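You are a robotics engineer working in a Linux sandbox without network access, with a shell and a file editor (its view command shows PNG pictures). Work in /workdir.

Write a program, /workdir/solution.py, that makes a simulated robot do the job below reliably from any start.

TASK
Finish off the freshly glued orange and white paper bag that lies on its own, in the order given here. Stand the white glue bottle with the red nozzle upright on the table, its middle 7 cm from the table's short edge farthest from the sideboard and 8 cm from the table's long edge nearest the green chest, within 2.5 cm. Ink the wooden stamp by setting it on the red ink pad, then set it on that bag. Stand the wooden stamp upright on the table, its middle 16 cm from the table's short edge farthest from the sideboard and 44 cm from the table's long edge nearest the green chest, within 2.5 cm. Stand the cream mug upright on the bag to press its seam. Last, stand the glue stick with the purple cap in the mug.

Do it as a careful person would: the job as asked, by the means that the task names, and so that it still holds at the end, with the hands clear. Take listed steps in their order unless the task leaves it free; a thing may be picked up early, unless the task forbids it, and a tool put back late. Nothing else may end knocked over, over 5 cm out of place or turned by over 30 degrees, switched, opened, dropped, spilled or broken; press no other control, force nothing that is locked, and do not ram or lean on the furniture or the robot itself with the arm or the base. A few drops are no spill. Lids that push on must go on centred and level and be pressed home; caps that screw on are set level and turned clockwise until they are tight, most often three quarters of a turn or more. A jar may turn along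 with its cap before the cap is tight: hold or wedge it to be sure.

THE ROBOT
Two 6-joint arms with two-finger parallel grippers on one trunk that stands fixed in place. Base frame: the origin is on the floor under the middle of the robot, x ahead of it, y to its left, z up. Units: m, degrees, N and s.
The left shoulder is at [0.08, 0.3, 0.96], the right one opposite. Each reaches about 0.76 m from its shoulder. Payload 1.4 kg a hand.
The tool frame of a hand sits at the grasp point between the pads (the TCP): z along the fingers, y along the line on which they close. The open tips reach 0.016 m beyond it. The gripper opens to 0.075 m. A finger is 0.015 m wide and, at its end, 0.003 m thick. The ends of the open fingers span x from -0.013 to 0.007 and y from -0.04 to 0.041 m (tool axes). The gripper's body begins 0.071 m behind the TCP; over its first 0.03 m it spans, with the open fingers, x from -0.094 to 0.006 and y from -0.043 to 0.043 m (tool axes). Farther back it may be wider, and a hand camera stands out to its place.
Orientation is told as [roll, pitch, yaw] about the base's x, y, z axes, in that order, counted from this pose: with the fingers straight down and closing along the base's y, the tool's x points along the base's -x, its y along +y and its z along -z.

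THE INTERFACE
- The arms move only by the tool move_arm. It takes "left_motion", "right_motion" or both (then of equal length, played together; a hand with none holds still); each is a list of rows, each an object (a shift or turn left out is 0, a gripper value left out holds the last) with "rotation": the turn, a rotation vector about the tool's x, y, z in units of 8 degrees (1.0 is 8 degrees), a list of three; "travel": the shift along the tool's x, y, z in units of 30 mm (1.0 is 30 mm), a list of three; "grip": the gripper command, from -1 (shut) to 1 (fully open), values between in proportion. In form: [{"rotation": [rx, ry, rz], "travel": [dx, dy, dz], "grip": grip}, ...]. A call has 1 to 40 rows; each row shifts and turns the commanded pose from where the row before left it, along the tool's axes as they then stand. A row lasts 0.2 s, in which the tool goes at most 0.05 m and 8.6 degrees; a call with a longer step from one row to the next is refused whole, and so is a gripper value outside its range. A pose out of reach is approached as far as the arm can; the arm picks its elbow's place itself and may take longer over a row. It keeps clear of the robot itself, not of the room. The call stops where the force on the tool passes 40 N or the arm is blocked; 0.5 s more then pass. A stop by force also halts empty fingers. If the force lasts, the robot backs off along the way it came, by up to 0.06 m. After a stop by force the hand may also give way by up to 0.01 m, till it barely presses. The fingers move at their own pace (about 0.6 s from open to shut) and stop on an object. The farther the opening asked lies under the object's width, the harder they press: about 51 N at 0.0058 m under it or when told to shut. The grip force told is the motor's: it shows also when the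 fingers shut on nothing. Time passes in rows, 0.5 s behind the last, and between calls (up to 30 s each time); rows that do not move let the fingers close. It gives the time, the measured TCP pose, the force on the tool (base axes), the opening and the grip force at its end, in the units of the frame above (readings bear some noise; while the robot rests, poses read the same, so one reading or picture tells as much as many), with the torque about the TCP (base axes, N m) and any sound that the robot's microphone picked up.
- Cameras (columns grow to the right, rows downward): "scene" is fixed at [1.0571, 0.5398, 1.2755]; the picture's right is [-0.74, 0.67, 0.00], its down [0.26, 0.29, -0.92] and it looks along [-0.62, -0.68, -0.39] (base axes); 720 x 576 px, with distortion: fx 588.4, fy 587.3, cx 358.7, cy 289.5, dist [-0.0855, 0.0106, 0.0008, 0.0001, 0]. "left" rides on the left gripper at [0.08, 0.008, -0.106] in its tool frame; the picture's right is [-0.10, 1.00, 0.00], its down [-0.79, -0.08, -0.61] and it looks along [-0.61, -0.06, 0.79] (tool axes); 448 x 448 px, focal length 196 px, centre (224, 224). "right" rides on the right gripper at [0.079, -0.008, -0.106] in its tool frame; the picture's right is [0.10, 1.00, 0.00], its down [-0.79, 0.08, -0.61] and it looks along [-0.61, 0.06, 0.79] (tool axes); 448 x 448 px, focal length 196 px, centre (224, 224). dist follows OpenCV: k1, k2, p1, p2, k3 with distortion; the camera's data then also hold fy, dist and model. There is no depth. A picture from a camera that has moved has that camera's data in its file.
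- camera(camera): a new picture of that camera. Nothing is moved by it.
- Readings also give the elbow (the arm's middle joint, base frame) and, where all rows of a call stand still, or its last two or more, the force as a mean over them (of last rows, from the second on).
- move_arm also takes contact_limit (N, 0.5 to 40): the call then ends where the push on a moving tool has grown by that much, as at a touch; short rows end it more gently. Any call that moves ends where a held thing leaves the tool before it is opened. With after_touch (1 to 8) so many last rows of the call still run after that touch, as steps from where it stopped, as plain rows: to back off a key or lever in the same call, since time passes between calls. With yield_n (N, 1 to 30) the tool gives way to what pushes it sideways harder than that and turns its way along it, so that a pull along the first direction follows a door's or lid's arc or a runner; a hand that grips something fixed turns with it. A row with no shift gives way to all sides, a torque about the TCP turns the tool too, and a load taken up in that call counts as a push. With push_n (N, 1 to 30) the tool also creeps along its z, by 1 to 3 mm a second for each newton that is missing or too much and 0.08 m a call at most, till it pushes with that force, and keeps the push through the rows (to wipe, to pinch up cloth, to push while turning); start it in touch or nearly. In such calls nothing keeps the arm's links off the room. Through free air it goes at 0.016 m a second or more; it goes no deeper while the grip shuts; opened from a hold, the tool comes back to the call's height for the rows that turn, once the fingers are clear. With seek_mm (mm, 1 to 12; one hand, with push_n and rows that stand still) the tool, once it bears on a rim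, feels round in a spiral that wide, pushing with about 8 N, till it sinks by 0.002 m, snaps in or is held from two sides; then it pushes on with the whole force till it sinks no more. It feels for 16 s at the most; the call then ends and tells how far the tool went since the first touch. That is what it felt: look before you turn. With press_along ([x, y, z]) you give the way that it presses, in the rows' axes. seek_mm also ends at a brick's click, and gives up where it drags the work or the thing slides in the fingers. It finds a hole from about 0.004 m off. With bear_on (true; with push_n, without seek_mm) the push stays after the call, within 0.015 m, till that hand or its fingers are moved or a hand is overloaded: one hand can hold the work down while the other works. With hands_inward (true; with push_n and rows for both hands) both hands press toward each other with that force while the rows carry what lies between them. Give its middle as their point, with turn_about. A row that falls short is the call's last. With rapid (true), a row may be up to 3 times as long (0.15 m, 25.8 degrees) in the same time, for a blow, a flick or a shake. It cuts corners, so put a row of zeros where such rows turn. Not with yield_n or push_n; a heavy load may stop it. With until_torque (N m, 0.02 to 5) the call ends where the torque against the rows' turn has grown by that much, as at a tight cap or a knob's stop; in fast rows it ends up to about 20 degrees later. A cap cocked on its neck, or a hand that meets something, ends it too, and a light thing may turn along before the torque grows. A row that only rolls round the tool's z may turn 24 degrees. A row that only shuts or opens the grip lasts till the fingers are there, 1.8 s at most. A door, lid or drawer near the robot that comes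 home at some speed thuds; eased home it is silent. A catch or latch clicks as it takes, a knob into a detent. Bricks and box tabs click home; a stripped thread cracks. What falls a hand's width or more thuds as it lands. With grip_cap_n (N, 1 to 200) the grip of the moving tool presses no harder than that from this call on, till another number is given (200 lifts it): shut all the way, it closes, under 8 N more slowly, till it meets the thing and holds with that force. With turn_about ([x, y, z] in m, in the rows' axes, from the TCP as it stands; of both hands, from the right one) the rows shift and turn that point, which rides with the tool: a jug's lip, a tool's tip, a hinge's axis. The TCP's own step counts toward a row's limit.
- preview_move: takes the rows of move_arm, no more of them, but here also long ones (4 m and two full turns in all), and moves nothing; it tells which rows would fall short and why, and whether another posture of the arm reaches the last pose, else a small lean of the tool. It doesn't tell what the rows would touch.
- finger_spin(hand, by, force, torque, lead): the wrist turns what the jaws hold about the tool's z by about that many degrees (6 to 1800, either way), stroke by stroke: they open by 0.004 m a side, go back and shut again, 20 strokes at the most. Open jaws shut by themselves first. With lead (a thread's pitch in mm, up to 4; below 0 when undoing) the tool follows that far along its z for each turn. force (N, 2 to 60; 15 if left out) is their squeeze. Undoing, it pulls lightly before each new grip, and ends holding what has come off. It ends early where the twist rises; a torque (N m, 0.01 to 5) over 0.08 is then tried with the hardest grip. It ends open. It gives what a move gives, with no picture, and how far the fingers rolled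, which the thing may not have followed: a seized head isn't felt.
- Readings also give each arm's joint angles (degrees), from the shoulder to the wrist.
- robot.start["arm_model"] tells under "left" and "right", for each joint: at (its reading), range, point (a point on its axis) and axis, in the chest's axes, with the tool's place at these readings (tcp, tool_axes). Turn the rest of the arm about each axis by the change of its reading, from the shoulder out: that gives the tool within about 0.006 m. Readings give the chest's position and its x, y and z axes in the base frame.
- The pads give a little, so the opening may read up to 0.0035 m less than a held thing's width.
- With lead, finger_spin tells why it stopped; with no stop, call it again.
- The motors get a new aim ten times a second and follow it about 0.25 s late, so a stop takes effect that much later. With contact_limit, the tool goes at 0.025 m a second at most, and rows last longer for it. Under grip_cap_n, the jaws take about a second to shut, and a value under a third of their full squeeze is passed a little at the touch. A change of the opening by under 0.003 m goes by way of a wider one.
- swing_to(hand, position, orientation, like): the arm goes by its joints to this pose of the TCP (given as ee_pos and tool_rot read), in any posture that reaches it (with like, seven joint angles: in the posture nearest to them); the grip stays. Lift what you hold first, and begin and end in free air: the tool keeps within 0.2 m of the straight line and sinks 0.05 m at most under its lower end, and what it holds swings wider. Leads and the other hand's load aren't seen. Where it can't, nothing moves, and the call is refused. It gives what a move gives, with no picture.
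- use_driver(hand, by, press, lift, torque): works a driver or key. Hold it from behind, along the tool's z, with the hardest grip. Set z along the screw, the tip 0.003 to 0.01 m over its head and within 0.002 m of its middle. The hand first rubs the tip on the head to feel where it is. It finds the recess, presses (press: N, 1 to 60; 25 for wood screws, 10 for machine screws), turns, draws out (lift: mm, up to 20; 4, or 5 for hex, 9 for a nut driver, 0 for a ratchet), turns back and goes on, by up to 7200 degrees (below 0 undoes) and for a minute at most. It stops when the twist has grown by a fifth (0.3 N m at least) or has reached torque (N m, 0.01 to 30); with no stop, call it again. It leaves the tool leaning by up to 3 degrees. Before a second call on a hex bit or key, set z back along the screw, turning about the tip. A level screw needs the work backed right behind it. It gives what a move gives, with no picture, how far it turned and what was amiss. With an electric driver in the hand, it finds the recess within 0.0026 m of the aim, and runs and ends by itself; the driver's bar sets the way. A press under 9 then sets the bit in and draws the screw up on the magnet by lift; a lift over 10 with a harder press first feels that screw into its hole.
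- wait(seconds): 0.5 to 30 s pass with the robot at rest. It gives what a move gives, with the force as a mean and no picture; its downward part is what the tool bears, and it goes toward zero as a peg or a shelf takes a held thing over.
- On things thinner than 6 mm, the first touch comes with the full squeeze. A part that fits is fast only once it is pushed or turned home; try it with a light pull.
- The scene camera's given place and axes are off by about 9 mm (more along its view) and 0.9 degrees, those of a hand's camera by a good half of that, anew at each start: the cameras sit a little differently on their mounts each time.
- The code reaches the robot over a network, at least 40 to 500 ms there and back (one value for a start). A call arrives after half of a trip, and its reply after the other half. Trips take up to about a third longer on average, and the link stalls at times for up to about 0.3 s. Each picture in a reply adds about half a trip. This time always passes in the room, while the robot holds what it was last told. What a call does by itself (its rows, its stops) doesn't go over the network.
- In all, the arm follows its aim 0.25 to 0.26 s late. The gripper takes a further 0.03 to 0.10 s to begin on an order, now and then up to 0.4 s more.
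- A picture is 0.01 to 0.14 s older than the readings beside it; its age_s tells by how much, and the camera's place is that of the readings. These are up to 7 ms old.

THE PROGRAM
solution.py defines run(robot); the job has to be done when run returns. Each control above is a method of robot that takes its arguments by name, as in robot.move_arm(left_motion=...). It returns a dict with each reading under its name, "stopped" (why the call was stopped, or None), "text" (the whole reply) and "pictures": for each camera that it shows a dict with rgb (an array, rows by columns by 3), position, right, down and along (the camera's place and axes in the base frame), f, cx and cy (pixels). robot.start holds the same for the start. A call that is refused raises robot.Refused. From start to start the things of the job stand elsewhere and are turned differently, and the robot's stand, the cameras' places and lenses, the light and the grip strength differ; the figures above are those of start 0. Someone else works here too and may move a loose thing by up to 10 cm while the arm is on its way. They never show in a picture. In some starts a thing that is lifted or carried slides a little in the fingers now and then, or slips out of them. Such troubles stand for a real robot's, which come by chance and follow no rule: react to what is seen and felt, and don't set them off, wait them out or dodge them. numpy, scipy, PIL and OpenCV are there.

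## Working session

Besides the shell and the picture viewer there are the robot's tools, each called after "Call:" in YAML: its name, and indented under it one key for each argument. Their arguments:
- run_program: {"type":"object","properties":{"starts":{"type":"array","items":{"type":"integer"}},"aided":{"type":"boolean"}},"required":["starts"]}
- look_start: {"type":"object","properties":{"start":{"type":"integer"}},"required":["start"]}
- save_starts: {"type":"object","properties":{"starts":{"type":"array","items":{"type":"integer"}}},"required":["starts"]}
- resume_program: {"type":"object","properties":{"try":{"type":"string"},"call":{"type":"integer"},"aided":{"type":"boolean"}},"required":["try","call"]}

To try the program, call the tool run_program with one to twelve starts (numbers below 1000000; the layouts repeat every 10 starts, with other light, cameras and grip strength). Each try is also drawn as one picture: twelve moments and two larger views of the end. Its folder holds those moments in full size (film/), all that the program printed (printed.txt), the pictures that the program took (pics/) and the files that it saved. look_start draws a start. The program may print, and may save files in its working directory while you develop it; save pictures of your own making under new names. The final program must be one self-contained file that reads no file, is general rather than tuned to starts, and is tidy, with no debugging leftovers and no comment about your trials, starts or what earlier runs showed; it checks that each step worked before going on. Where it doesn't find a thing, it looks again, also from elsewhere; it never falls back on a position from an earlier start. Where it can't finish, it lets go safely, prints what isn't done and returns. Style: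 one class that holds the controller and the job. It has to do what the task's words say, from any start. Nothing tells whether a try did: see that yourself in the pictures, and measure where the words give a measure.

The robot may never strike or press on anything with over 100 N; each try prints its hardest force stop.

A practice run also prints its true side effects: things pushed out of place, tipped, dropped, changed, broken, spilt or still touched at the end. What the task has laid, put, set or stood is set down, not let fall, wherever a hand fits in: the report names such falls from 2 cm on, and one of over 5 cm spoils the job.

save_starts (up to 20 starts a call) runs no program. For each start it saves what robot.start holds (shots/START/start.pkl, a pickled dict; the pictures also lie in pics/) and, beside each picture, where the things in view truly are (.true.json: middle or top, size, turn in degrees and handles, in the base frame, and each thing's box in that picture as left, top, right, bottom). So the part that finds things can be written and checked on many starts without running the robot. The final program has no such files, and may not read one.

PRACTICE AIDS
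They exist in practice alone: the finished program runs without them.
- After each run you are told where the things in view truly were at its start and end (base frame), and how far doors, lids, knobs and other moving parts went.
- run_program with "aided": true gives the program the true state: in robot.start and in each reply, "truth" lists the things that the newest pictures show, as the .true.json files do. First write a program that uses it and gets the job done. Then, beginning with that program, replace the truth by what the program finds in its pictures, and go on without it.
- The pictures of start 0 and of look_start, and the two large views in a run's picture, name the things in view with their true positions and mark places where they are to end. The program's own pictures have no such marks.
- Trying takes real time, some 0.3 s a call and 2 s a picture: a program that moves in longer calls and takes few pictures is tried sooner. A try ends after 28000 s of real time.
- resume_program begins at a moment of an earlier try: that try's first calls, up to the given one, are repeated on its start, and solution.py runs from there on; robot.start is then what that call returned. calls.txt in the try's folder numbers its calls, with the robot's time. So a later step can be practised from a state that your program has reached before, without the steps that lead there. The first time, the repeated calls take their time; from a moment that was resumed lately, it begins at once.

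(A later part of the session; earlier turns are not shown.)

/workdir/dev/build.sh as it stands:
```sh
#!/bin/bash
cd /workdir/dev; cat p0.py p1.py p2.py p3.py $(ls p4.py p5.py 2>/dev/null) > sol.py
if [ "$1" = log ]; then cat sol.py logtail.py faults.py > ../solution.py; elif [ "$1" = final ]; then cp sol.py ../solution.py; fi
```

Call:
run_program:
  starts: [3001,3004,3016,3029]
  aided: true

```text
start 3001: the program ran to its end; ended at 499 s after 266 calls; force stops 0; side effects: none; picture: runs/020_start3001/film.png
truly, at the start (base frame, m): glue bottle middle [0.488, 0.082, 0.765], turned -42.0 degrees; rubber stamp middle [0.513, 0.534, 0.789], turned 45.0 degrees; ink pad top [0.513, 0.411, 0.764], turned -45.0 degrees; folded bag blank middle [0.337, 0.199, 0.751], its own corners [[0.255, 0.237, 0.751], [0.358, 0.13, 0.751], [0.357, 0.109, 0.751], [0.245, 0.228, 0.751]], 49% lying open; mug middle [0.691, 0.244, 0.797], turned -50.0 degrees; glue stick middle [0.568, 0.128, 0.798], turned -155.0 degrees; top blank of the fanned pile middle [0.267, 0.443, 0.769], its own corners [[0.179, 0.426, 0.771], [0.325, 0.399, 0.769], [0.336, 0.382, 0.77], [0.176, 0.412, 0.772]], 52% lying open; pressed-flat bag blank middle [0.262, 0.442, 0.768], its own corners [[0.174, 0.402, 0.77], [0.335, 0.38, 0.768], [0.349, 0.481, 0.763], [0.188, 0.504, 0.766]], 100% lying open; pressed-flat bag blank middle [0.232, 0.392, 0.757], its own corners [[0.191, 0.305, 0.757], [0.329, 0.392, 0.756], [0.274, 0.479, 0.754], [0.136, 0.392, 0.756]], 100% lying open; pressed-flat bag blank middle [0.225, 0.359, 0.754], its own corners [[0.219, 0.262, 0.752], [0.314, 0.394, 0.754], [0.231, 0.455, 0.754], [0.135, 0.323, 0.755]], 100% lying open; pressed-flat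 bag blank middle [0.241, 0.391, 0.755], its own corners [[0.233, 0.295, 0.753], [0.33, 0.426, 0.754], [0.248, 0.487, 0.754], [0.151, 0.357, 0.756]], 100% lying open; pressed-flat bag blank middle [0.225, 0.358, 0.753], its own corners [[0.222, 0.262, 0.751], [0.314, 0.396, 0.753], [0.229, 0.455, 0.754], [0.137, 0.32, 0.754]], 100% lying open; pressed-flat bag blank middle [0.251, 0.442, 0.764], its own corners [[0.171, 0.388, 0.766], [0.334, 0.393, 0.764], [0.331, 0.496, 0.758], [0.168, 0.491, 0.762]], 100% lying open; pressed-flat bag blank middle [0.229, 0.421, 0.759], its own corners [[0.16, 0.353, 0.76], [0.32, 0.387, 0.759], [0.298, 0.488, 0.755], [0.139, 0.454, 0.756]], 100% lying open; pressed-flat bag blank middle [0.237, 0.438, 0.763], its own corners [[0.158, 0.383, 0.764], [0.321, 0.39, 0.764], [0.317, 0.492, 0.758], [0.154, 0.486, 0.76]], 100% lying open; pressed-flat bag blank middle [0.226, 0.423, 0.76], its own corners [[0.155, 0.358, 0.761], [0.315, 0.387, 0.761], [0.297, 0.488, 0.756], [0.137, 0.459, 0.757]], 100% lying open
truly, at the end (base frame, m): glue bottle middle [0.466, 0.059, 0.799], turned 14.0 degrees; rubber stamp middle [0.653, 0.376, 0.789], turned -28.0 degrees; ink pad top [0.513, 0.411, 0.764], turned -45.0 degrees; folded bag blank middle [0.332, 0.198, 0.75], its own corners [[0.25, 0.235, 0.751], [0.355, 0.129, 0.751], [0.354, 0.109, 0.751], [0.24, 0.225, 0.751]], 50% lying open; mug middle [0.33, 0.188, 0.798], turned -108.0 degrees; glue stick middle [0.332, 0.209, 0.806], turned -155.0 degrees; pressed-flat bag blank middle [0.27, 0.471, 0.765], its own corners [[0.184, 0.426, 0.769], [0.347, 0.412, 0.765], [0.356, 0.515, 0.759], [0.193, 0.529, 0.764]], 100% lying open; top blank of the fanned pile middle [0.267, 0.443, 0.769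], its own corners [[0.179, 0.426, 0.771], [0.325, 0.399, 0.769], [0.336, 0.382, 0.77], [0.176, 0.412, 0.772]], 52% lying open; pressed-flat bag blank middle [0.262, 0.442, 0.768], its own corners [[0.174, 0.402, 0.77], [0.335, 0.38, 0.768], [0.349, 0.481, 0.763], [0.188, 0.504, 0.766]], 100% lying open; pressed-flat bag blank middle [0.251, 0.451, 0.766], its own corners [[0.166, 0.405, 0.768], [0.328, 0.393, 0.766], [0.336, 0.496, 0.76], [0.173, 0.508, 0.763]], 100% lying open; pressed-flat bag blank middle [0.287, 0.484, 0.762], its own corners [[0.21, 0.426, 0.767], [0.373, 0.439, 0.76], [0.364, 0.542, 0.755], [0.202, 0.529, 0.761]], 100% lying open; pressed-flat bag blank middle [0.251, 0.442, 0.764], its own corners [[0.171, 0.388, 0.766], [0.334, 0.393, 0.764], [0.331, 0.496, 0.758], [0.168, 0.491, 0.762]], 100% lying open; pressed-flat bag blank middle [0.237, 0.438, 0.763], its own corners [[0.158, 0.383, 0.764], [0.321, 0.39, 0.764], [0.317, 0.492, 0.758], [0.154, 0.486, 0.76]], 100% lying open; pressed-flat bag blank middle [0.222, 0.443, 0.761], its own corners [[0.149, 0.38, 0.763], [0.31, 0.404, 0.762], [0.294, 0.506, 0.757], [0.133, 0.481, 0.758]], 100% lying open; pressed-flat bag blank middle [0.226, 0.428, 0.761], its own corners [[0.148, 0.37, 0.762], [0.311, 0.382, 0.762], [0.303, 0.485, 0.757], [0.141, 0.473, 0.757]], 100% lying open; pressed-flat bag blank middle [0.226, 0.423, 0.76], its own corners [[0.155, 0.358, 0.761], [0.315, 0.387, 0.761], [0.297, 0.488, 0.756], [0.137, 0.459, 0.757]], 100% lying open
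truly, parts that move: glue nozzle turns from 0 (shut) to 180 (open) degrees: -0 at the start, -0 to -0 on the way, 0 at the end
calls 267 real 1276

start 3004: the program ran to its end; ended at 431 s after 240 calls; force stops 0; side effects: none; picture: runs/020_start3004/film.png
truly, at the start (base frame, m): glue bottle middle [0.403, -0.288, 0.765], turned -87.0 degrees; rubber stamp middle [0.675, 0.018, 0.789], turned 0.0 degrees; ink pad top [0.653, -0.073, 0.764], turned -90.0 degrees; folded bag blank middle [0.379, -0.097, 0.751], its own corners [[0.348, -0.013, 0.751], [0.345, -0.162, 0.751], [0.33, -0.175, 0.751], [0.334, -0.012, 0.751]], 49% lying open; mug middle [0.753, -0.319, 0.797], turned 19.0 degrees; glue stick middle [0.488, -0.274, 0.798], turned 10.0 degrees; plain sheet middle [0.413, 0.383, 0.808], its own corners [[0.288, 0.361, 0.797], [0.477, 0.272, 0.811], [0.539, 0.405, 0.799], [0.349, 0.494, 0.812]], 100% lying open; glue cap middle [0.354, -0.29, 0.765], turned -87.0 degrees; glue nozzle middle [0.335, -0.292, 0.765], turned to -0.0 degrees (shut 0.0, open 180.0); pressed-flat bag blank middle [0.422, 0.249, 0.754], its own corners [[0.517, 0.231, 0.754], [0.398, 0.343, 0.754], [0.327, 0.267, 0.754], [0.447, 0.156, 0.754]], 100% lying open; drink sachet middle [0.491, 0.364, 0.798], turned -91.0 degrees; drink sachet middle [0.49, 0.362, 0.789], turned -94.0 degrees; drink sachet middle [0.489, 0.364, 0.781], turned -88.0 degrees; drink sachet middle [0.488, 0.362, 0.773], turned -91.0 degrees; drink sachet middle [0.487, 0.364, 0.764], turned -94.0 degrees; printed sheet middle [0.425, 0.204, 0.753], its own corners [[0.326, 0.322, 0.753], [0.298, 0.114, 0.753], [0.524, 0.085, 0.752], [0.552, 0.293, 0.752]], 100% lying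 open
truly, at the end (base frame, m): glue bottle middle [0.369, -0.293, 0.799], turned 17.0 degrees; rubber stamp middle [0.725, -0.2, 0.789], turned 46.0 degrees; ink pad top [0.653, -0.072, 0.764], turned -90.0 degrees; folded bag blank middle [0.379, -0.096, 0.75], its own corners [[0.348, -0.012, 0.751], [0.346, -0.161, 0.751], [0.331, -0.174, 0.751], [0.334, -0.012, 0.751]], 49% lying open; mug middle [0.381, -0.077, 0.798], turned 90.0 degrees; glue stick middle [0.378, -0.095, 0.806], turned 27.0 degrees; glue nozzle middle [0.369, -0.293, 0.868], turned to 0.0 degrees (shut 0.0, open 180.0); glue cap middle [0.369, -0.293, 0.849], turned 17.0 degrees; plain sheet middle [0.413, 0.383, 0.808], its own corners [[0.288, 0.361, 0.797], [0.477, 0.272, 0.811], [0.539, 0.405, 0.799], [0.349, 0.494, 0.812]], 100% lying open; cracker pack middle [0.428, 0.455, 0.777], turned -15.0 degrees; drink sachet middle [0.491, 0.364, 0.798], turned -91.0 degrees; wafer pack middle [0.502, 0.47, 0.77], turned -25.0 degrees; drink sachet middle [0.49, 0.362, 0.789], turned -94.0 degrees; drink sachet middle [0.489, 0.364, 0.781], turned -88.0 degrees; wooden bowl middle [0.51, 0.452, 0.781], turned -90.0 degrees; drink sachet middle [0.488, 0.362, 0.773], turned -91.0 degrees
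truly, parts that move: glue nozzle turns from 0 (shut) to 180 (open) degrees: -0 at the start, -0 to -0 on the way, 0 at the end
calls 241 real 1106

start 3016: the program ran to its end; ended at 391 s after 208 calls; force stops 0; side effects: none; picture: runs/020_start3016/film.png
truly, at the start (base frame, m): glue bottle middle [0.353, -0.238, 0.765], turned -87.0 degrees; rubber stamp middle [0.66, 0.063, 0.789], turned 0.0 degrees; ink pad top [0.603, -0.023, 0.764], turned -90.0 degrees; folded bag blank middle [0.329, -0.047, 0.751], its own corners [[0.298, 0.037, 0.751], [0.295, -0.112, 0.751], [0.28, -0.125, 0.751], [0.284, 0.038, 0.751]], 49% lying open; mug middle [0.726, -0.254, 0.797], turned -40.0 degrees; glue stick middle [0.496, -0.281, 0.798], turned -143.0 degrees; pressed-flat bag blank middle [0.372, 0.299, 0.754], its own corners [[0.467, 0.281, 0.754], [0.348, 0.393, 0.754], [0.277, 0.317, 0.754], [0.397, 0.206, 0.754]], 100% lying open; printed sheet middle [0.38, 0.256, 0.752], its own corners [[0.283, 0.377, 0.752], [0.252, 0.17, 0.752], [0.477, 0.136, 0.752], [0.508, 0.343, 0.751]], 100% lying open; printed sheet middle [0.376, 0.252, 0.753], its own corners [[0.276, 0.371, 0.753], [0.25, 0.162, 0.753], [0.476, 0.134, 0.753], [0.502, 0.343, 0.753]], 100% lying open; printed sheet middle [0.375, 0.254, 0.753], its own corners [[0.276, 0.372, 0.753], [0.248, 0.164, 0.753], [0.474, 0.135, 0.752], [0.502, 0.343, 0.752]], 100% lying open; printed sheet middle [0.378, 0.251, 0.752], its own corners [[0.277, 0.369, 0.752], [0.253, 0.16, 0.752], [0.479, 0.134, 0.752], [0.503, 0.343, 0.752]], 100% lying open; printed sheet middle [0.38, 0.248, 0.751], its own corners [[0.282, 0.368, 0.751], [0.252, 0.16, 0.751], [0.478, 0.129, 0.751],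 [0.508, 0.337, 0.751]], 100% lying open; drink sachet middle [0.441, 0.414, 0.798], turned -91.0 degrees; printed sheet middle [0.369, 0.244, 0.75], its own corners [[0.264, 0.358, 0.75], [0.247, 0.149, 0.75], [0.474, 0.131, 0.75], [0.491, 0.34, 0.75]], 100% lying open; drink sachet middle [0.44, 0.412, 0.789], turned -94.0 degrees; plain sheet middle [0.363, 0.433, 0.808], its own corners [[0.238, 0.411, 0.797], [0.427, 0.322, 0.811], [0.489, 0.455, 0.799], [0.299, 0.544, 0.812]], 100% lying open
truly, at the end (base frame, m): glue bottle middle [0.32, -0.239, 0.799], turned 180.0 degrees; rubber stamp middle [0.678, -0.152, 0.789], turned 14.0 degrees; ink pad top [0.603, -0.023, 0.764], turned -90.0 degrees; folded bag blank middle [0.329, -0.047, 0.75], its own corners [[0.299, 0.038, 0.751], [0.295, -0.111, 0.751], [0.28, -0.125, 0.751], [0.285, 0.038, 0.751]], 49% lying open; mug middle [0.336, -0.031, 0.798], turned 71.0 degrees; glue stick middle [0.327, -0.049, 0.806], turned -107.0 degrees; plain sheet middle [0.363, 0.433, 0.808], its own corners [[0.238, 0.411, 0.797], [0.427, 0.322, 0.811], [0.489, 0.455, 0.799], [0.299, 0.544, 0.812]], 100% lying open; drink sachet middle [0.441, 0.414, 0.798], turned -91.0 degrees; drink sachet middle [0.44, 0.412, 0.789], turned -94.0 degrees; glue nozzle middle [0.32, -0.239, 0.868], turned to 0.0 degrees (shut 0.0, open 180.0); drink sachet middle [0.439, 0.414, 0.781], turned -88.0 degrees; glue cap middle [0.32, -0.239, 0.849], turned 180.0 degrees; wooden bowl middle [0.46, 0.502, 0.781], turned -90.0 degrees; pressed-flat bag blank middle [0.372, 0.299, 0.754], its own corners [[0.467, 0.281, 0.754], [0.348, 0.393, 0.754], [0.277, 0.317, 0.754], [0.397, 0.206, 0.754]], 100% lying open; printed sheet middle [0.375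, 0.254, 0.753], its own corners [[0.276, 0.372, 0.753], [0.248, 0.164, 0.753], [0.474, 0.135, 0.752], [0.502, 0.343, 0.752]], 100% lying open; printed sheet middle [0.38, 0.256, 0.752], its own corners [[0.283, 0.377, 0.752], [0.252, 0.17, 0.752], [0.477, 0.136, 0.752], [0.508, 0.343, 0.751]], 100% lying open
truly, parts that move: glue nozzle turns from 0 (shut) to 180 (open) degrees: -0 at the start, -0 to -0 on the way, 0 at the end
calls 209 real 1018

start 3029: the program ran to its end; ended at 446 s after 241 calls; force stops 0; side effects: none; picture: runs/020_start3029/film.png
truly, at the start (base frame, m): glue bottle middle [0.353, -0.238, 0.765], turned -87.0 degrees; rubber stamp middle [0.706, 0.068, 0.789], turned 0.0 degrees; ink pad top [0.603, -0.023, 0.764], turned -90.0 degrees; folded bag blank middle [0.329, -0.047, 0.751], its own corners [[0.298, 0.037, 0.751], [0.295, -0.112, 0.751], [0.28, -0.125, 0.751], [0.284, 0.038, 0.751]], 49% lying open; mug middle [0.661, -0.263, 0.797], turned -80.0 degrees; glue stick middle [0.581, -0.257, 0.798], turned -176.0 degrees; plain sheet middle [0.363, 0.433, 0.808], its own corners [[0.238, 0.411, 0.797], [0.427, 0.322, 0.811], [0.489, 0.455, 0.799], [0.299, 0.544, 0.812]], 100% lying open; glue nozzle middle [0.285, -0.242, 0.765], turned to -0.0 degrees (shut 0.0, open 180.0); glue cap middle [0.304, -0.24, 0.765], turned -87.0 degrees; pressed-flat bag blank middle [0.372, 0.299, 0.754], its own corners [[0.467, 0.281, 0.754], [0.348, 0.392, 0.754], [0.278, 0.317, 0.754], [0.397, 0.206, 0.754]], 100% lying open; printed sheet middle [0.376, 0.252, 0.753], its own corners [[0.276, 0.371, 0.753], [0.25, 0.162, 0.753], [0.476, 0.134, 0.753], [0.502, 0.343, 0.753]], 100% lying open; printed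 sheet middle [0.375, 0.253, 0.753], its own corners [[0.276, 0.372, 0.753], [0.248, 0.164, 0.753], [0.474, 0.134, 0.752], [0.502, 0.343, 0.752]], 100% lying open; drink sachet middle [0.441, 0.414, 0.798], turned -91.0 degrees; printed sheet middle [0.38, 0.256, 0.752], its own corners [[0.283, 0.377, 0.752], [0.252, 0.169, 0.752], [0.477, 0.136, 0.752], [0.508, 0.343, 0.751]], 100% lying open; printed sheet middle [0.369, 0.244, 0.75], its own corners [[0.264, 0.358, 0.75], [0.247, 0.149, 0.75], [0.474, 0.131, 0.75], [0.491, 0.34, 0.75]], 100% lying open; drink sachet middle [0.44, 0.412, 0.789], turned -94.0 degrees
truly, at the end (base frame, m): glue bottle middle [0.317, -0.242, 0.799], turned 179.0 degrees; rubber stamp middle [0.677, -0.156, 0.789], turned -28.0 degrees; ink pad top [0.603, -0.023, 0.764], turned -90.0 degrees; folded bag blank middle [0.329, -0.048, 0.75], its own corners [[0.299, 0.037, 0.751], [0.296, -0.112, 0.751], [0.28, -0.126, 0.751], [0.285, 0.037, 0.751]], 49% lying open; mug middle [0.347, -0.058, 0.798], turned -61.0 degrees; glue stick middle [0.337, -0.047, 0.806], turned -139.0 degrees; plain sheet middle [0.363, 0.433, 0.808], its own corners [[0.238, 0.411, 0.797], [0.427, 0.322, 0.811], [0.489, 0.455, 0.799], [0.299, 0.544, 0.812]], 100% lying open; cracker pack middle [0.378, 0.505, 0.777], turned -15.0 degrees; drink sachet middle [0.441, 0.414, 0.798], turned -91.0 degrees; drink sachet middle [0.44, 0.412, 0.789], turned -94.0 degrees; glue nozzle middle [0.317, -0.242, 0.868], turned to 0.0 degrees (shut 0.0, open 180.0); drink sachet middle [0.439, 0.414, 0.781], turned -88.0 degrees; wafer pack middle [0.452, 0.52, 0.77], turned -25.0 degrees; glue cap middle [0.317, -0.242, 0.849], turned 179.0 degrees; drink sachet middle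 [0.438, 0.412, 0.773], turned -91.0 degrees; wooden bowl middle [0.46, 0.502, 0.781], turned -90.0 degrees
truly, parts that move: glue nozzle turns from 0 (shut) to 180 (open) degrees: -0 at the start, -0 to -0 on the way, 0 at the end
calls 242 real 1260
```

```bash
cd /workdir && export OMP_NUM_THREADS=1 OPENBLAS_NUM_THREADS=1; timeout 200 python dev/rep.py all 020 | cut -c1-160 | head -60
dev/build.sh final && cp solution.py dev/final_021.py
python - <<'EOF'
import ast,re
src=open('solution.py').read(); t=ast.parse(src)
print('lines',src.count('\n'),'max col',max(map(len,src.splitlines())))
print('top level:',[ (type(n).__name__,getattr(n,'name','')) for n in t.body if isinstance(n,(ast.ClassDef,ast.FunctionDef))])
for w in ('open(','truth','pickle','import os','debug','trial','start 0','sleep','np.load','imread','imwrite','TODO'):
    print(w, [i+1 for i,l in enumerate(src.splitlines()) if w in l])
print('prints:',[l.strip() for l in src.splitlines() if 'print(' in l])
cls=[n for n in t.body if isinstance(n,ast.ClassDef)][0]
meths=[n.name for n in cls.body if isinstance(n,ast.FunctionDef)]
print('unused methods',[m for m in meths if len(re.findall(r'\b'+m+r'\b',src))<2])
consts=[x.id for n in t.body if isinstance(n,ast.Assign) for x in n.targets if isinstance(x,ast.Name)]
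print('unused consts',[c for c in consts if len(re.findall(r'\b'+c+r'\b',src))<2])
EOF
```

```text
##### 020_start3001
20 FAULT survey 1 declared failed (was True)
39   search glue stick 0.83 was [.83] d
39 find glue stick looks0 | err[ 5 -10  3] tilt 0/0 foot0.75
39   search glue bottle 0.88 was [.88] d
39 find glue bottle looks0 | err[ 4 -9 1] tilt 90/90 foot0.75
39   search stamp 0.90 was [.9] d
39 find stamp looks0 | err[10 -8 0] tilt 0/0 foot0.75
39   search mug 0.89 was [.25] d
39 find mug looks0 | err[ 7 -12  2] tilt 0/0 foot0.75
39   search ink pad 0.96 was [.96] d
39 find ink pad looks0 | err[ 9 -9 0] tilt 0/None foot0
39   search bag 1.00 was [1.0] d
39 find bag looks0 | err[ 7 -2 1] tilt 0/None foot0
39 FAULT survey 2 declared failed (was True)
58   search glue stick 0.84 was [.84] d
58 find glue stick looks0 | err[ 4 -10  2] tilt 0/0 foot0.75
58   search glue bottle 0.88 was [.88] d
58 find glue bottle looks0 | err[ 3 -10  1] tilt 90/90 foot0.75
58   search stamp 0.90 was [.9] d
58 find stamp looks0 | err[10 -9 0] tilt 0/0 foot0.75
58   search mug 0.89 was [.73] d
58 find mug looks0 | err[ 7 -13  2] tilt 0/0 foot0.75
58   search ink pad 0.97 was [.97] d
58 find ink pad looks0 | err[ 9 -9 0] tilt 0/None foot0
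58   search bag 1.00 was [1.0] d
58 find bag looks0 | err[ 7 -2 1] tilt 0/None foot0
  ok [0 2]t0
93 TRUE MOVE ink pad [26 25 -6] tilt 0
  ok [ 1 -1]t0
126 TRUE MOVE ink pad [-26 -25  6] tilt None
  ok [ 5 11]t0 [-4 1]t0
195 MISSING mug [.56]
195 MISSING bag [.77]
199   search mug 0.75 was [.35] d[-8 28 -1]
199 find mug looks4 | err[17 39 -1] tilt 0/0 foot0.75
203 find bag looks4 | err[ 6 -2 1] tilt 1/None foot0
203 == stand the mug on the bag False off[-1 16]t0
  ok [3 8]t0 [-4 3]t0
265 find glue stick looks6 | err[ 7 -6 5] tilt 0/0 foot0.757
   calls 267 real 1276
##### 020_start3004
23   search mug 0.00 was [.28] d
26   search mug 0.85 was [.19] d
26 find mug looks6 | err[ -1 -15  3] tilt 0/0 foot0.75
26   search ink pad 0.98 was [.98] d
26 find ink pad looks0 | err[ 4 -13  0] tilt 0/None foot0
26   search bag 0.99 was [.99] d
26 find bag looks0 | err[ 6 -7 2] tilt 0/None foot0
26 FAULT survey 1 declared failed (was True)
46   search glue stick 0.82 was [.82] d
46 find glue stick looks0 | err[ -2 -12  2] tilt 0/0 foot0.75
46   search glue bottle 0.86 was [.86] d
46 find glue bottle looks0 | err[-3 -9 1] tilt 90/90 foot0.75
46   search stamp 0.91 was [.91] d
46 find stamp looks0 | err[ 5 -15  0] tilt 0/0 foot0.75
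46   search mug 0.58 was [.39] d
49   search mug 0.00 was [.33] d
52   search mug 0.81 was [.34] d
52 find mug looks6 | err[ -3 -20  3] tilt 0/0 foot0.75
lines 1855 max col 120
top level: [('ClassDef', 'BagFinisher'), ('FunctionDef', 'run')]
open( []
truth []
pickle []
import os []
debug []
trial []
start 0 []
sleep []
np.load []
imread []
imwrite []
TODO []
prints: ['print(f"Not checked at the end: the {thing.name}, which I no longer see.")', 'print(f"Giving up: {trouble}.")', 'print(f"Not done: {\'; \'.join(step.text for step in steps if not step.done) or \'the last check\'}.")']
unused methods ['__init__']
unused consts []
```

```bash
cd /workdir/dev && cat p3.py
```

```text
    # ------------------------------------------------------------------ finding things

    def colour(self, view, name):
        """How much each pixel looks like the named material (0 to 1); "shades" is for finding edges."""
        if not view.colours:
            level = np.log(self.balanced(view) + 6)
            red, yellow = level[..., 0] - level[..., 1], level[..., 1] - level[..., 2]
            view.colours["shades"] = np.stack([level.max(-1), 2 * red, 2 * yellow], -1)
        if name not in view.colours:
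            light, red, yellow = np.moveaxis(view.colours["shades"] / (1, 2, 2), -1, 0)

            def band(values, low, high, soft=0.06):
                return np.clip(np.minimum(values - low, high - values) / soft + 0.5, 0, 1)

            def white():
                pale = np.maximum(band(yellow, 0.09, 0.7) * band(light, 3.6, 9, 0.3), band(light, 4.95, 9, 0.25))
                return band(red, -0.1, 0.17) * band(yellow, -0.08, 0.7) * pale

            view.colours[name] = {
                "white": white,
                "pale": lambda: band(red, -0.07, 0.19) * band(yellow, -0.14, 0.4) * band(light, 3.6, 9, 0.6),
                "cream": lambda: band(red, -0.02, 0.23) * band(yellow, -0.06, 0.44) * band(light, 3.5, 9, 0.3)
                * np.maximum(band(yellow, 0.1, 9), 0.6 * band(light, 5.45, 9, 0.1)),
                "wood": lambda: band(red, 0.18, 0.53) * band(yellow, 0.25, 0.76),
                "purple": lambda: band(red, 0.08, 0.65) * band(yellow, -1, -0.2, 0.1),
                "red": lambda: band(red, 0.65, 9, 0.2) * band(yellow, -0.25, 0.4),
                "ink": lambda: band(red, 0.29, 1.5, 0.1) * band(yellow, -0.04, 0.21),
                "paper": lambda: np.maximum(white(), band(red, 0.05, 0.75) * band(yellow, 0.2, 9)),
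                "steel": lambda: band(red, -0.08, 0.3) * band(yellow, -0.08, 0.36) * band(light, 0, 4.7, 0.6),
            }[name]().astype(np.float32)
        return view.colours[name]

    def unhidden(self, view, thing, pose):
        """The view's free pixels, less the thing's labels and where other known things stand in front of it."""
        eye = view.pose[:3, 3]
        own_eye = self.apply(np.linalg.inv(pose), eye)[0]
        labels = [label for label in thing.labels if (own_eye - label.corners[0]) @ label.facing > 0]
        hidden = self.silhouette(view, labels, pose)
        distance = np.linalg.norm(own_eye - thing.middle)
        for other in self.things.values() if thing.name in self.things else ():
            if other is thing or other.pose is None or other.flat or other.missing:
                continue
            nested = "mug" in (thing.name, other.name) and np.linalg.norm((pose - other.pose)[:2, 3]) < 0.035
            nearer = np.linalg.norm(self.apply(other.pose, other.middle)[0] - eye) < distance
            if thing.flat or nested or nearer:
                cover = cv2.dilate(self.silhouette(view, other.parts, other.pose), np.ones((3, 3)))
                if nested and other.name == "mug" and not thing.flat:
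                    cover &= 1 - self.silhouette(view, [Record(corners=other.parts[0].rings[4])], other.pose)
                hidden |= cover
        return view.free * (1 - hidden)

    def colour_groups(self, view, thing, pose):
        """The thing's parts by colour, the nearest first; those without a colour count as nearest of all."""
        def distance(parts):
            return np.linalg.norm(self.apply(pose, parts[0].corners.mean(0)) - view.pose[:3, 3]) * bool(parts[0].colour)

        colours = dict.fromkeys(part.colour for part in thing.parts)
        return sorted(([part for part in thing.parts if part.colour == colour] for colour in colours), key=distance)

    def part_outline(self, view, part, pose):
        """Evenly spaced points on a part's outline: in space, in the picture, and their outward normals."""
        corners = self.apply(pose, part.corners)
        pixels, depth = self.project(view, corners)
        if depth.min() < 0.01:
            return (), (), ()
        hull = cv2.convexHull(pixels.astype(np.float32), returnPoints=False)[:, 0]
        sides = pixels[np.roll(hull, -1)] - pixels[hull]
        lengths = np.linalg.norm(sides, axis=1) + 1e-9
        marks = np.arange(0.5, lengths.sum(), max(2.5, lengths.sum() / 150))
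        side = np.searchsorted(np.cumsum(lengths), marks)
        share = ((np.cumsum(lengths)[side] - marks) / lengths[side])[:, None]
        points = share * corners[hull[side]] + (1 - share) * corners[np.roll(hull, -1)[side]]
        return points, self.project(view, points)[0], sides[side, ::-1] * (1, -1) / lengths[side, None]

    def outline(self, view, thing, pose, free):
        """What shows of the outline of each of the thing's colours: points, pixels, normals and the colour."""
        covered, found = np.zeros_like(free, np.float32), []
        for parts in self.colour_groups(view, thing, pose):
            covered = np.maximum(covered, self.silhouette(view, parts, pose))
            for part in parts if parts[0].colour else ():
                points, pixels, normals = self.part_outline(view, part, pose)
                if len(points):
                    beside = pixels[:, None] + normals[:, None] * np.array([[2.0], [-2.0]])
                    keep = (self.sample(covered, beside)[:, 0] < 0.5) & (self.sample(free, beside).min(1) > 0.9)
                    if keep.any():
                        found.append((points[keep], pixels[keep], normals[keep], part.colour))
        return found

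    def edge_profiles(self, view, pixels, normals, colour, reach):
        """At half-pixel steps along each normal: how much the picture looks like the rim of that material."""
        steps = np.arange(-reach - 4, reach + 4.1, 0.5)
        places = pixels[:, None] + normals[:, None] * steps[:, None]
        inside = self.sample(np.ones_like(view.free), places) > 0.99
        along = normals[:, None, ::-1] * (1, -1)
        shades = sum(self.sample(self.colour(view, "shades"), places + k * along) for k in (-1, 0, 1)) / 3
        member = cv2.blur(self.sample(self.colour(view, colour), places), (5, 1))
        change = np.linalg.norm(shades[:, 9:-7] - shades[:, 7:-9], axis=-1) * inside[:, 11:-5] * inside[:, 5:-11]
        return steps[8:-8], change / (change + 0.15) * (0.1 + member[:, 3:-13]) * (1 - 0.5 * member[:, 13:-3]), change

    def nearest_edges(self, view, part, distance, pivot):
        """For a part's outline points: how they move with the part, the gap to an edge, its weight and tolerance."""
        points, pixels, normals, colour = part
        span = int(np.clip(distance * view.focal[0] / np.median(self.project(view, points)[1]), 2, 24))
        steps, profiles, contrast = self.edge_profiles(view, pixels, normals, colour, span)
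        best = np.clip((profiles * np.exp(-0.5 * (steps / span) ** 2)).argmax(1), 2, len(steps) - 3)
        around = best[:, None] + np.arange(-2, 3)
        sharp = np.take_along_axis(contrast, around, 1) ** 3 + 1e-12
        slope = np.stack([((self.project(view, points + 1e-4 * axis)[0] - pixels) * normals).sum(1)
                          for axis in np.eye(3)], 1) / 1e-4
        gaps = (steps[around] * sharp).sum(1) / sharp.sum(1)
        return ((slope[:, None] @ self.point_motion(points, pivot))[:, 0], gaps,
                profiles[np.arange(len(best)), best] ** 2, np.full(len(best), 0.6 + 0.2 * span))

    def fit(self, thing, pose, views, spread, reach=0.008, frame=None):
        """Moves the thing's outline onto the edges in the views, and tells how well it then agrees with them.

        spread tells how far it may have to shift along and turn about the axes of frame.
        """
        frame = self.pose(pose[:3, 3]) if frame is None else frame
        start, spread, change = pose, np.array(spread), np.zeros(6)
        frees = [self.unhidden(view, thing, pose) for view in views]
        for distance in np.geomspace(reach, 0.0015, 6):
            pivot = self.apply(frame, change[:3])[0]
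            edges = [self.nearest_edges(view, part, distance, pivot)
                     for view, free in zip(views, frees) for part in self.outline(view, thing, pose, free)]
            if not edges:
                return start, None
            rows, gaps, weights, tolerance = map(np.concatenate, zip(*edges))
            rows, step = rows @ np.kron(np.eye(2), frame[:3, :3]), np.zeros(6)
            for widening in (3, 2, 1, 1, 1):
                trust = weights / (1 + ((gaps - rows @ step) / (widening * tolerance)) ** 2) ** 2 / tolerance ** 2
                step = np.linalg.solve(rows.T @ (rows * trust[:, None]) + np.diag(spread ** -2.0),
                                       rows.T @ (trust * gaps) - change / spread ** 2)
            change += step
            pose = frame @ self.pose(change[:3], change[3:]) @ np.linalg.inv(frame) @ start
        return pose, self.agreement(thing, pose, views)

    def colour_areas(self, view, thing, pose, free):
        """For each of the thing's colours of which a fair share shows: the pixels that should have it."""
        for parts in self.colour_groups(view, thing, pose):
            whole = self.silhouette(view, parts, pose)
            area, free = whole * free, (1 - whole) * free
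            if parts[0].colour and area.sum() > max(8, 0.3 * whole.sum() * (parts[0] is not thing.parts[0])):
                yield parts[0].colour, area

    def agreement(self, thing, pose, views):
        """How well the thing at this pose agrees with the views (0 to 1); None if too little of it shows."""
        rims, matches = [], {part.colour: [(0.7, 2)] for part in thing.parts if part.colour}
        for view in views:
            free = self.unhidden(view, thing, pose)
            edges = [self.edge_profiles(view, pixels, normals, colour, 1)[1].max(1)
                     for _, pixels, normals, colour in self.outline(view, thing, pose, free)]
            if sum(map(len, edges)) >= 12:
                edges = np.concatenate(edges)
                rims.append((np.clip(edges / 0.35, 0, 1).mean(), np.sqrt(len(edges))))
                for colour, area in self.colour_areas(view, thing, pose, free):
                    matches[colour].append(((area * self.colour(view, colour)).sum() / area.sum(), np.sqrt(area.sum())))

        def mean(pairs):
            return np.average([value for value, _ in pairs], weights=[weight for _, weight in pairs])

        return mean(rims) * np.prod([mean(pairs) for pairs in matches.values()]) ** (1 / len(matches)) if rims else None

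    def shows(self, view, thing, pose):
        """Whether the view would show enough of the thing at this pose to judge by."""
        sight = view.pose[:3, 3] - pose[:3, 3]
        if thing.flat and sight[2] < 0.28 * np.linalg.norm(sight):
            return False
        pixels = self.project(view, self.apply(pose, thing.surface[::5]))[0]
        return self.sample(self.unhidden(view, thing, pose), pixels[None]).mean() > 0.3

    def confirmed(self, thing, pose, views):
        """Whether two views each show the thing at this pose; one alone cannot tell near from far."""
        return sum(self.shows(view, thing, pose) and (self.agreement(thing, pose, [view]) or 0) > 0.75 * thing.sure
                   for view in views) >= 2

    def colour_votes(self, views, colour, points):
        """For points (n x m x 3): the share of the views in which each has that colour."""
        votes, seen = 0, 0.3
        for view in views:
            pixels = self.project(view, points.astype(np.float32))[0]
            free = self.sample(view.free, pixels)
            votes, seen = votes + free * self.sample(self.colour(view, colour), pixels), seen + free
        return votes / seen

    def colour_score(self, thing, poses, views):
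        """How well the thing's colours agree with the views in each pose, and stop at its sides."""
        score = np.prod([self.colour_votes(views, colour, self.apply(poses, points)).mean(1)
                         for colour, points in thing.probes.items()], 0) ** (1 / len(thing.probes))
        return score * (1 - (1 if thing.flat else 0.5) * self.surrounded(thing, poses, views))

    def surrounded(self, thing, poses, views):
        """How much of the thing's own colour lies all round it in each pose."""
        return self.colour_votes(views, thing.parts[0].colour, self.apply(poses, thing.surround)).mean(1)

    def ground(self, points):
        """The height of the table, or of the pad or the bag, under these points."""
        heights = np.full(points.shape[:-1], TABLE_TOP)
        for thing in self.things.values():
            if thing.flat and thing.pose is not None:
                local = self.apply(np.linalg.inv(thing.pose), points)
                heights[(np.abs(local[..., :2]) < thing.surface.max(0)[:2]).all(-1)] = thing.pose[2, 3]
        return heights

    def within(self, thing, radius):
        """The cloth's grid cells within radius of the thing's last place, or all if it has not been seen yet."""
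        if thing.pose is None:
            return self.on_cloth
        return self.on_cloth & (np.linalg.norm((GRID - self.apply(thing.pose, thing.key))[..., :2], axis=-1) < radius)

    def candidates(self, thing, views, radius):
        """The resting poses, within radius of its last place, in which the thing's colours fit the views best."""
        places = GRID[::3, ::3].astype(float)
        if not thing.flat:
            places[..., 2] = self.ground(places)
        allowed = self.within(thing, radius)[::3, ::3]
        girth = np.ptp(thing.parts[-1].corners if len(thing.probes) > 1 else thing.surface, axis=0)[:2].min()
        beside = max(0.005, girth / 7) * np.array(list(itertools.product(range(-2, 3), range(-2, 3), [0])))

        def best_tries(rest, spots, turns, count):
            turned = self.pose(turn=turns[:, None] * UP) @ rest
            turned = self.shifted(turned, -self.apply(turned, thing.key)[:, 0] * (1, 1, 0))
            tries = (self.pose(spots.reshape(-1, 1, 3)) @ turned).reshape(-1, 4, 4)
            scores, middles = self.colour_score(thing, tries, views), self.apply(tries, thing.middle)[:, 0]
            for _ in range(count):
                best = scores.argmax()
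                yield scores[best], tries[best], spots.reshape(-1, 3)[best // len(turns)], turns[best % len(turns)]
                scores[np.linalg.norm(middles - middles[best], axis=1) < max(0.02, girth / 2)] = 0

        found, turns = [], np.radians(np.arange(0, 180 if thing.flat else 360, 12))
        for rest in thing.rests:
            votes = self.colour_votes(views, thing.parts[-1].colour, places + self.apply(rest, thing.key)[0, 2] * UP)
            votes = self.blur(votes, girth / (12 * CELL)) - 0.7 * self.blur(votes, girth / (3 * CELL))
            peaks = allowed & (votes == cv2.dilate(votes, np.ones((5, 5)))) & (votes > 0.02)
            if peaks.any():
                spots = places[peaks][np.argsort(-votes[peaks])[:14], None] + beside
                for _, _, spot, turn in best_tries(rest, spots, turns, 4):
                    found += best_tries(rest, spot + 0.4 * beside, turn + np.radians([-8, -4, 0, 4, 8]), 1)
        found.sort(key=lambda entry: -entry[0])
        return [pose for score, pose, _, _ in found[:5] if score > 0.6 * found[0][0]]

    def guesses(self, thing):
        """Where a thing that was seen before may well be: under its last place, and the stick also in the mug."""
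        if thing.pose is None or thing.flat:
            return [] if thing.pose is None else [thing.pose]
        points = self.apply(thing.pose, thing.surface)
        poses = [self.shifted(thing.pose, (self.ground(points) - points[:, 2]).max() * UP)]
        mug = self.things["mug"].pose
        if thing.name == "glue stick" and np.linalg.norm((mug - thing.pose)[:2, 3]) < 0.15:
            floor = mug @ self.pose(MUG_FLOOR * UP)
            leaning = self.pose((-0.024, 0, 0.006), (0, 0.5, 0))
            poses += [floor, *(floor @ self.pose(turn=np.radians(np.arange(0, 360, 45))[:, None] * UP) @ leaning)]
        return poses

    def fit_resting(self, thing, pose, views, turn=0.3):
        """Fits a thing that rests on the table or on something flat; one that lies may also lie askew."""
        standing = [0.01, 0.01, 0.0007, 0.003, 0.003, 0.001 if thing.round else turn]
        return self.fit(thing, pose, views, standing if pose[2, 2] > 0.99 else [0.01, 0.01, 0.002, 0.03, 0.03, turn])

    def may_rest(self, thing, pose):
        return -0.004 < self.apply(pose, thing.surface)[:, 2].min() - TABLE_TOP < CLUTTER_HEIGHT

    def pierces_mug(self, thing, pose):
        """Whether the thing at this pose would pass through the mug's wall."""
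        mug = self.things["mug"]
        if thing is mug or thing.flat or mug.missing:
            return False
        core = self.apply(np.linalg.inv(mug.pose) @ pose, np.linspace(0.015 * UP, thing.key, 20))
        return self.distance(mug.tree, core).min() < 0.005

    def find_handle(self, mug, pose, views):
        """The mug turned so that its handle lies on the most edges."""
        handle = Record(parts=[Record(colour=None, corners=mug.parts[0].corners)] + mug.parts[1:])
        frees = [self.unhidden(view, mug, pose) for view in views]

        def evidence(turned):
            return sum((np.clip(self.edge_profiles(view, pixels, normals, colour, 2)[1].max(1), 0, 0.5) - 0.22).sum()
                       for view, free in zip(views, frees)
                       for _, pixels, normals, colour in self.outline(view, handle, turned, free))

        return max(pose @ self.pose(turn=np.radians(np.arange(0, 360, 9))[:, None] * UP), key=evidence)

    def settle(self, thing, starts, views):
        """The poses in which the thing could rest that fits from these starts lead to, with their agreement."""
        fits = [self.fit_resting(thing, pose, views) for pose in starts]
        if thing.flat:
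            fits = [fit for fit in fits if self.surrounded(thing, fit[0][None], views) < 0.4]
        elif thing.pose is not None and len(views) > 1:  # it may have come to rest on top of other things
            loose = [self.fit(thing, pose, views, [0.01] * 3 + [0.15] * 3, 0.012) for pose in starts]
            fits += [(pose, 0.9 * quality) for pose, quality in loose if quality and self.may_rest(thing, pose)]
        return [fit for fit in fits if fit[1] and not self.pierces_mug(thing, fit[0])]

    def search(self, thing, views, radius):
        """The confirmed pose that agrees best with the views, and how well; else the best hint, and 0."""
        fits = self.settle(thing, self.candidates(thing, views, radius) + self.guesses(thing), views)
        for view in views:  # what is hidden in most views may be plain in one
            if all(quality < thing.sure + 0.05 for _, quality in fits):
                fits += self.settle(thing, self.candidates(thing, [view], radius)[:3], views)
        fits.sort(key=lambda fit: -fit[1])
        for pose, quality in fits:
            if self.confirmed(thing, pose, views):
                if thing.name == "mug":
                    pose = self.fit(thing, self.find_handle(thing, pose, views), views,
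                                    [0.003, 0.003, 0.001, 0.01, 0.01, 0.2], 0.004)[0]
                return pose, quality
        return fits[0][0] if fits else None, 0

    # ------------------------------------------------------------------ the table

    def map_cloth(self, views):
        """Notes where bare cloth was seen, and the region that it spans."""
        self.cloth = np.max([self.plan_view(view).cloth for view in views], 0) > 0
        solid = cv2.morphologyEx(np.uint8(self.cloth), cv2.MORPH_OPEN, np.ones((9, 9)))
        if not solid.any():
            raise RuntimeError("I do not see the table")
        bounds = cv2.fillConvexPoly(solid, cv2.convexHull(cv2.findNonZero(solid)), 1)
        self.on_cloth = cv2.dilate(bounds, np.ones((21, 21))) > 0

    def find_table(self, views, work):
        """The table's corner by the work: x along the short edge, y along the long edge by the chest.

        The cloth hangs down, so an edge is only taken from cameras that look at it from above the table.
        None if the views do not show both edges.
        """
        plans = [self.plan_view(view) for view in views]
        cells = [(GRID[plan.whole][::3, :2], GRID[plan.seen & ~plan.whole][::3, :2]) for plan in plans]

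        def edge(direction):
            inward = np.array([np.cos(direction), np.sin(direction)])
            bins = work[:2] @ inward + np.arange(-0.5, 0, 0.001)
            cloth, bare = np.zeros((2, len(bins) - 1))
            for view, (inside, outside) in zip(views, cells):
                visible = bins[1:] < view.pose[:2, 3] @ inward - 0.005
                for total, points in ((cloth, inside), (bare, outside)):
                    close = np.linalg.norm(points - work[:2], axis=1) < 0.5
                    total += visible * np.histogram(points[close] @ inward, bins)[0]
            window = np.ones(8)
            within = np.convolve(cloth, window)[7:]
            beyond = np.convolve(cloth, window)[:-7]
            score = np.minimum(within - 2 * beyond, np.convolve(bare, window)[:-7]) - 0.3 * (np.cumsum(cloth) - beyond)
            return score.max(), bins[score.argmax()], inward

        def corner(direction):
            return np.sqrt(max(edge(direction)[0], 0) * max(edge(direction + np.pi / 2)[0], 0))

        direction = max(np.radians(np.arange(-135, 135, 3)), key=corner)
        for step in (0.5, 0.1):
            direction = max(direction + np.radians(np.arange(-5, 6) * step), key=corner)
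        edges = edge(direction), edge(direction + np.pi / 2)
        if min(score for score, _, _ in edges) < 40:
            return None
        place = sum((offset - EDGE_ROUNDING) * inward for _, offset, inward in edges)
        return self.pose(np.r_[place, TABLE_TOP], direction * UP)

    def map_clutter(self):
        """Takes whatever covers the cloth, apart from the job's things, to be a low obstacle."""
        covered = self.on_cloth & (self.apply(np.linalg.inv(self.table), GRID)[..., :2] > 0.02).all(-1) & ~self.cloth
        for thing in self.things.values():
            cells = (self.apply(thing.pose, thing.surface) - GRID[0, 0])[:, 1::-1] / CELL
            footprint = cv2.fillConvexPoly(np.zeros(covered.shape, np.uint8), cv2.convexHull(np.int32(cells)), 1)
            beneath = cv2.dilate(footprint, np.ones((11, 11))) > 0
            covered &= ~beneath
            if not thing.flat:
                self.cloth |= footprint > 0
        covered = cv2.morphologyEx(np.uint8(covered), cv2.MORPH_OPEN, np.ones((9, 9)))
        inner = cv2.erode(covered, np.ones((7, 7)))[::3, ::3] > 0
        self.clutter = np.concatenate([GRID[::3, ::3][inner] + height * UP for height in (0.008, CLUTTER_HEIGHT)])
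```

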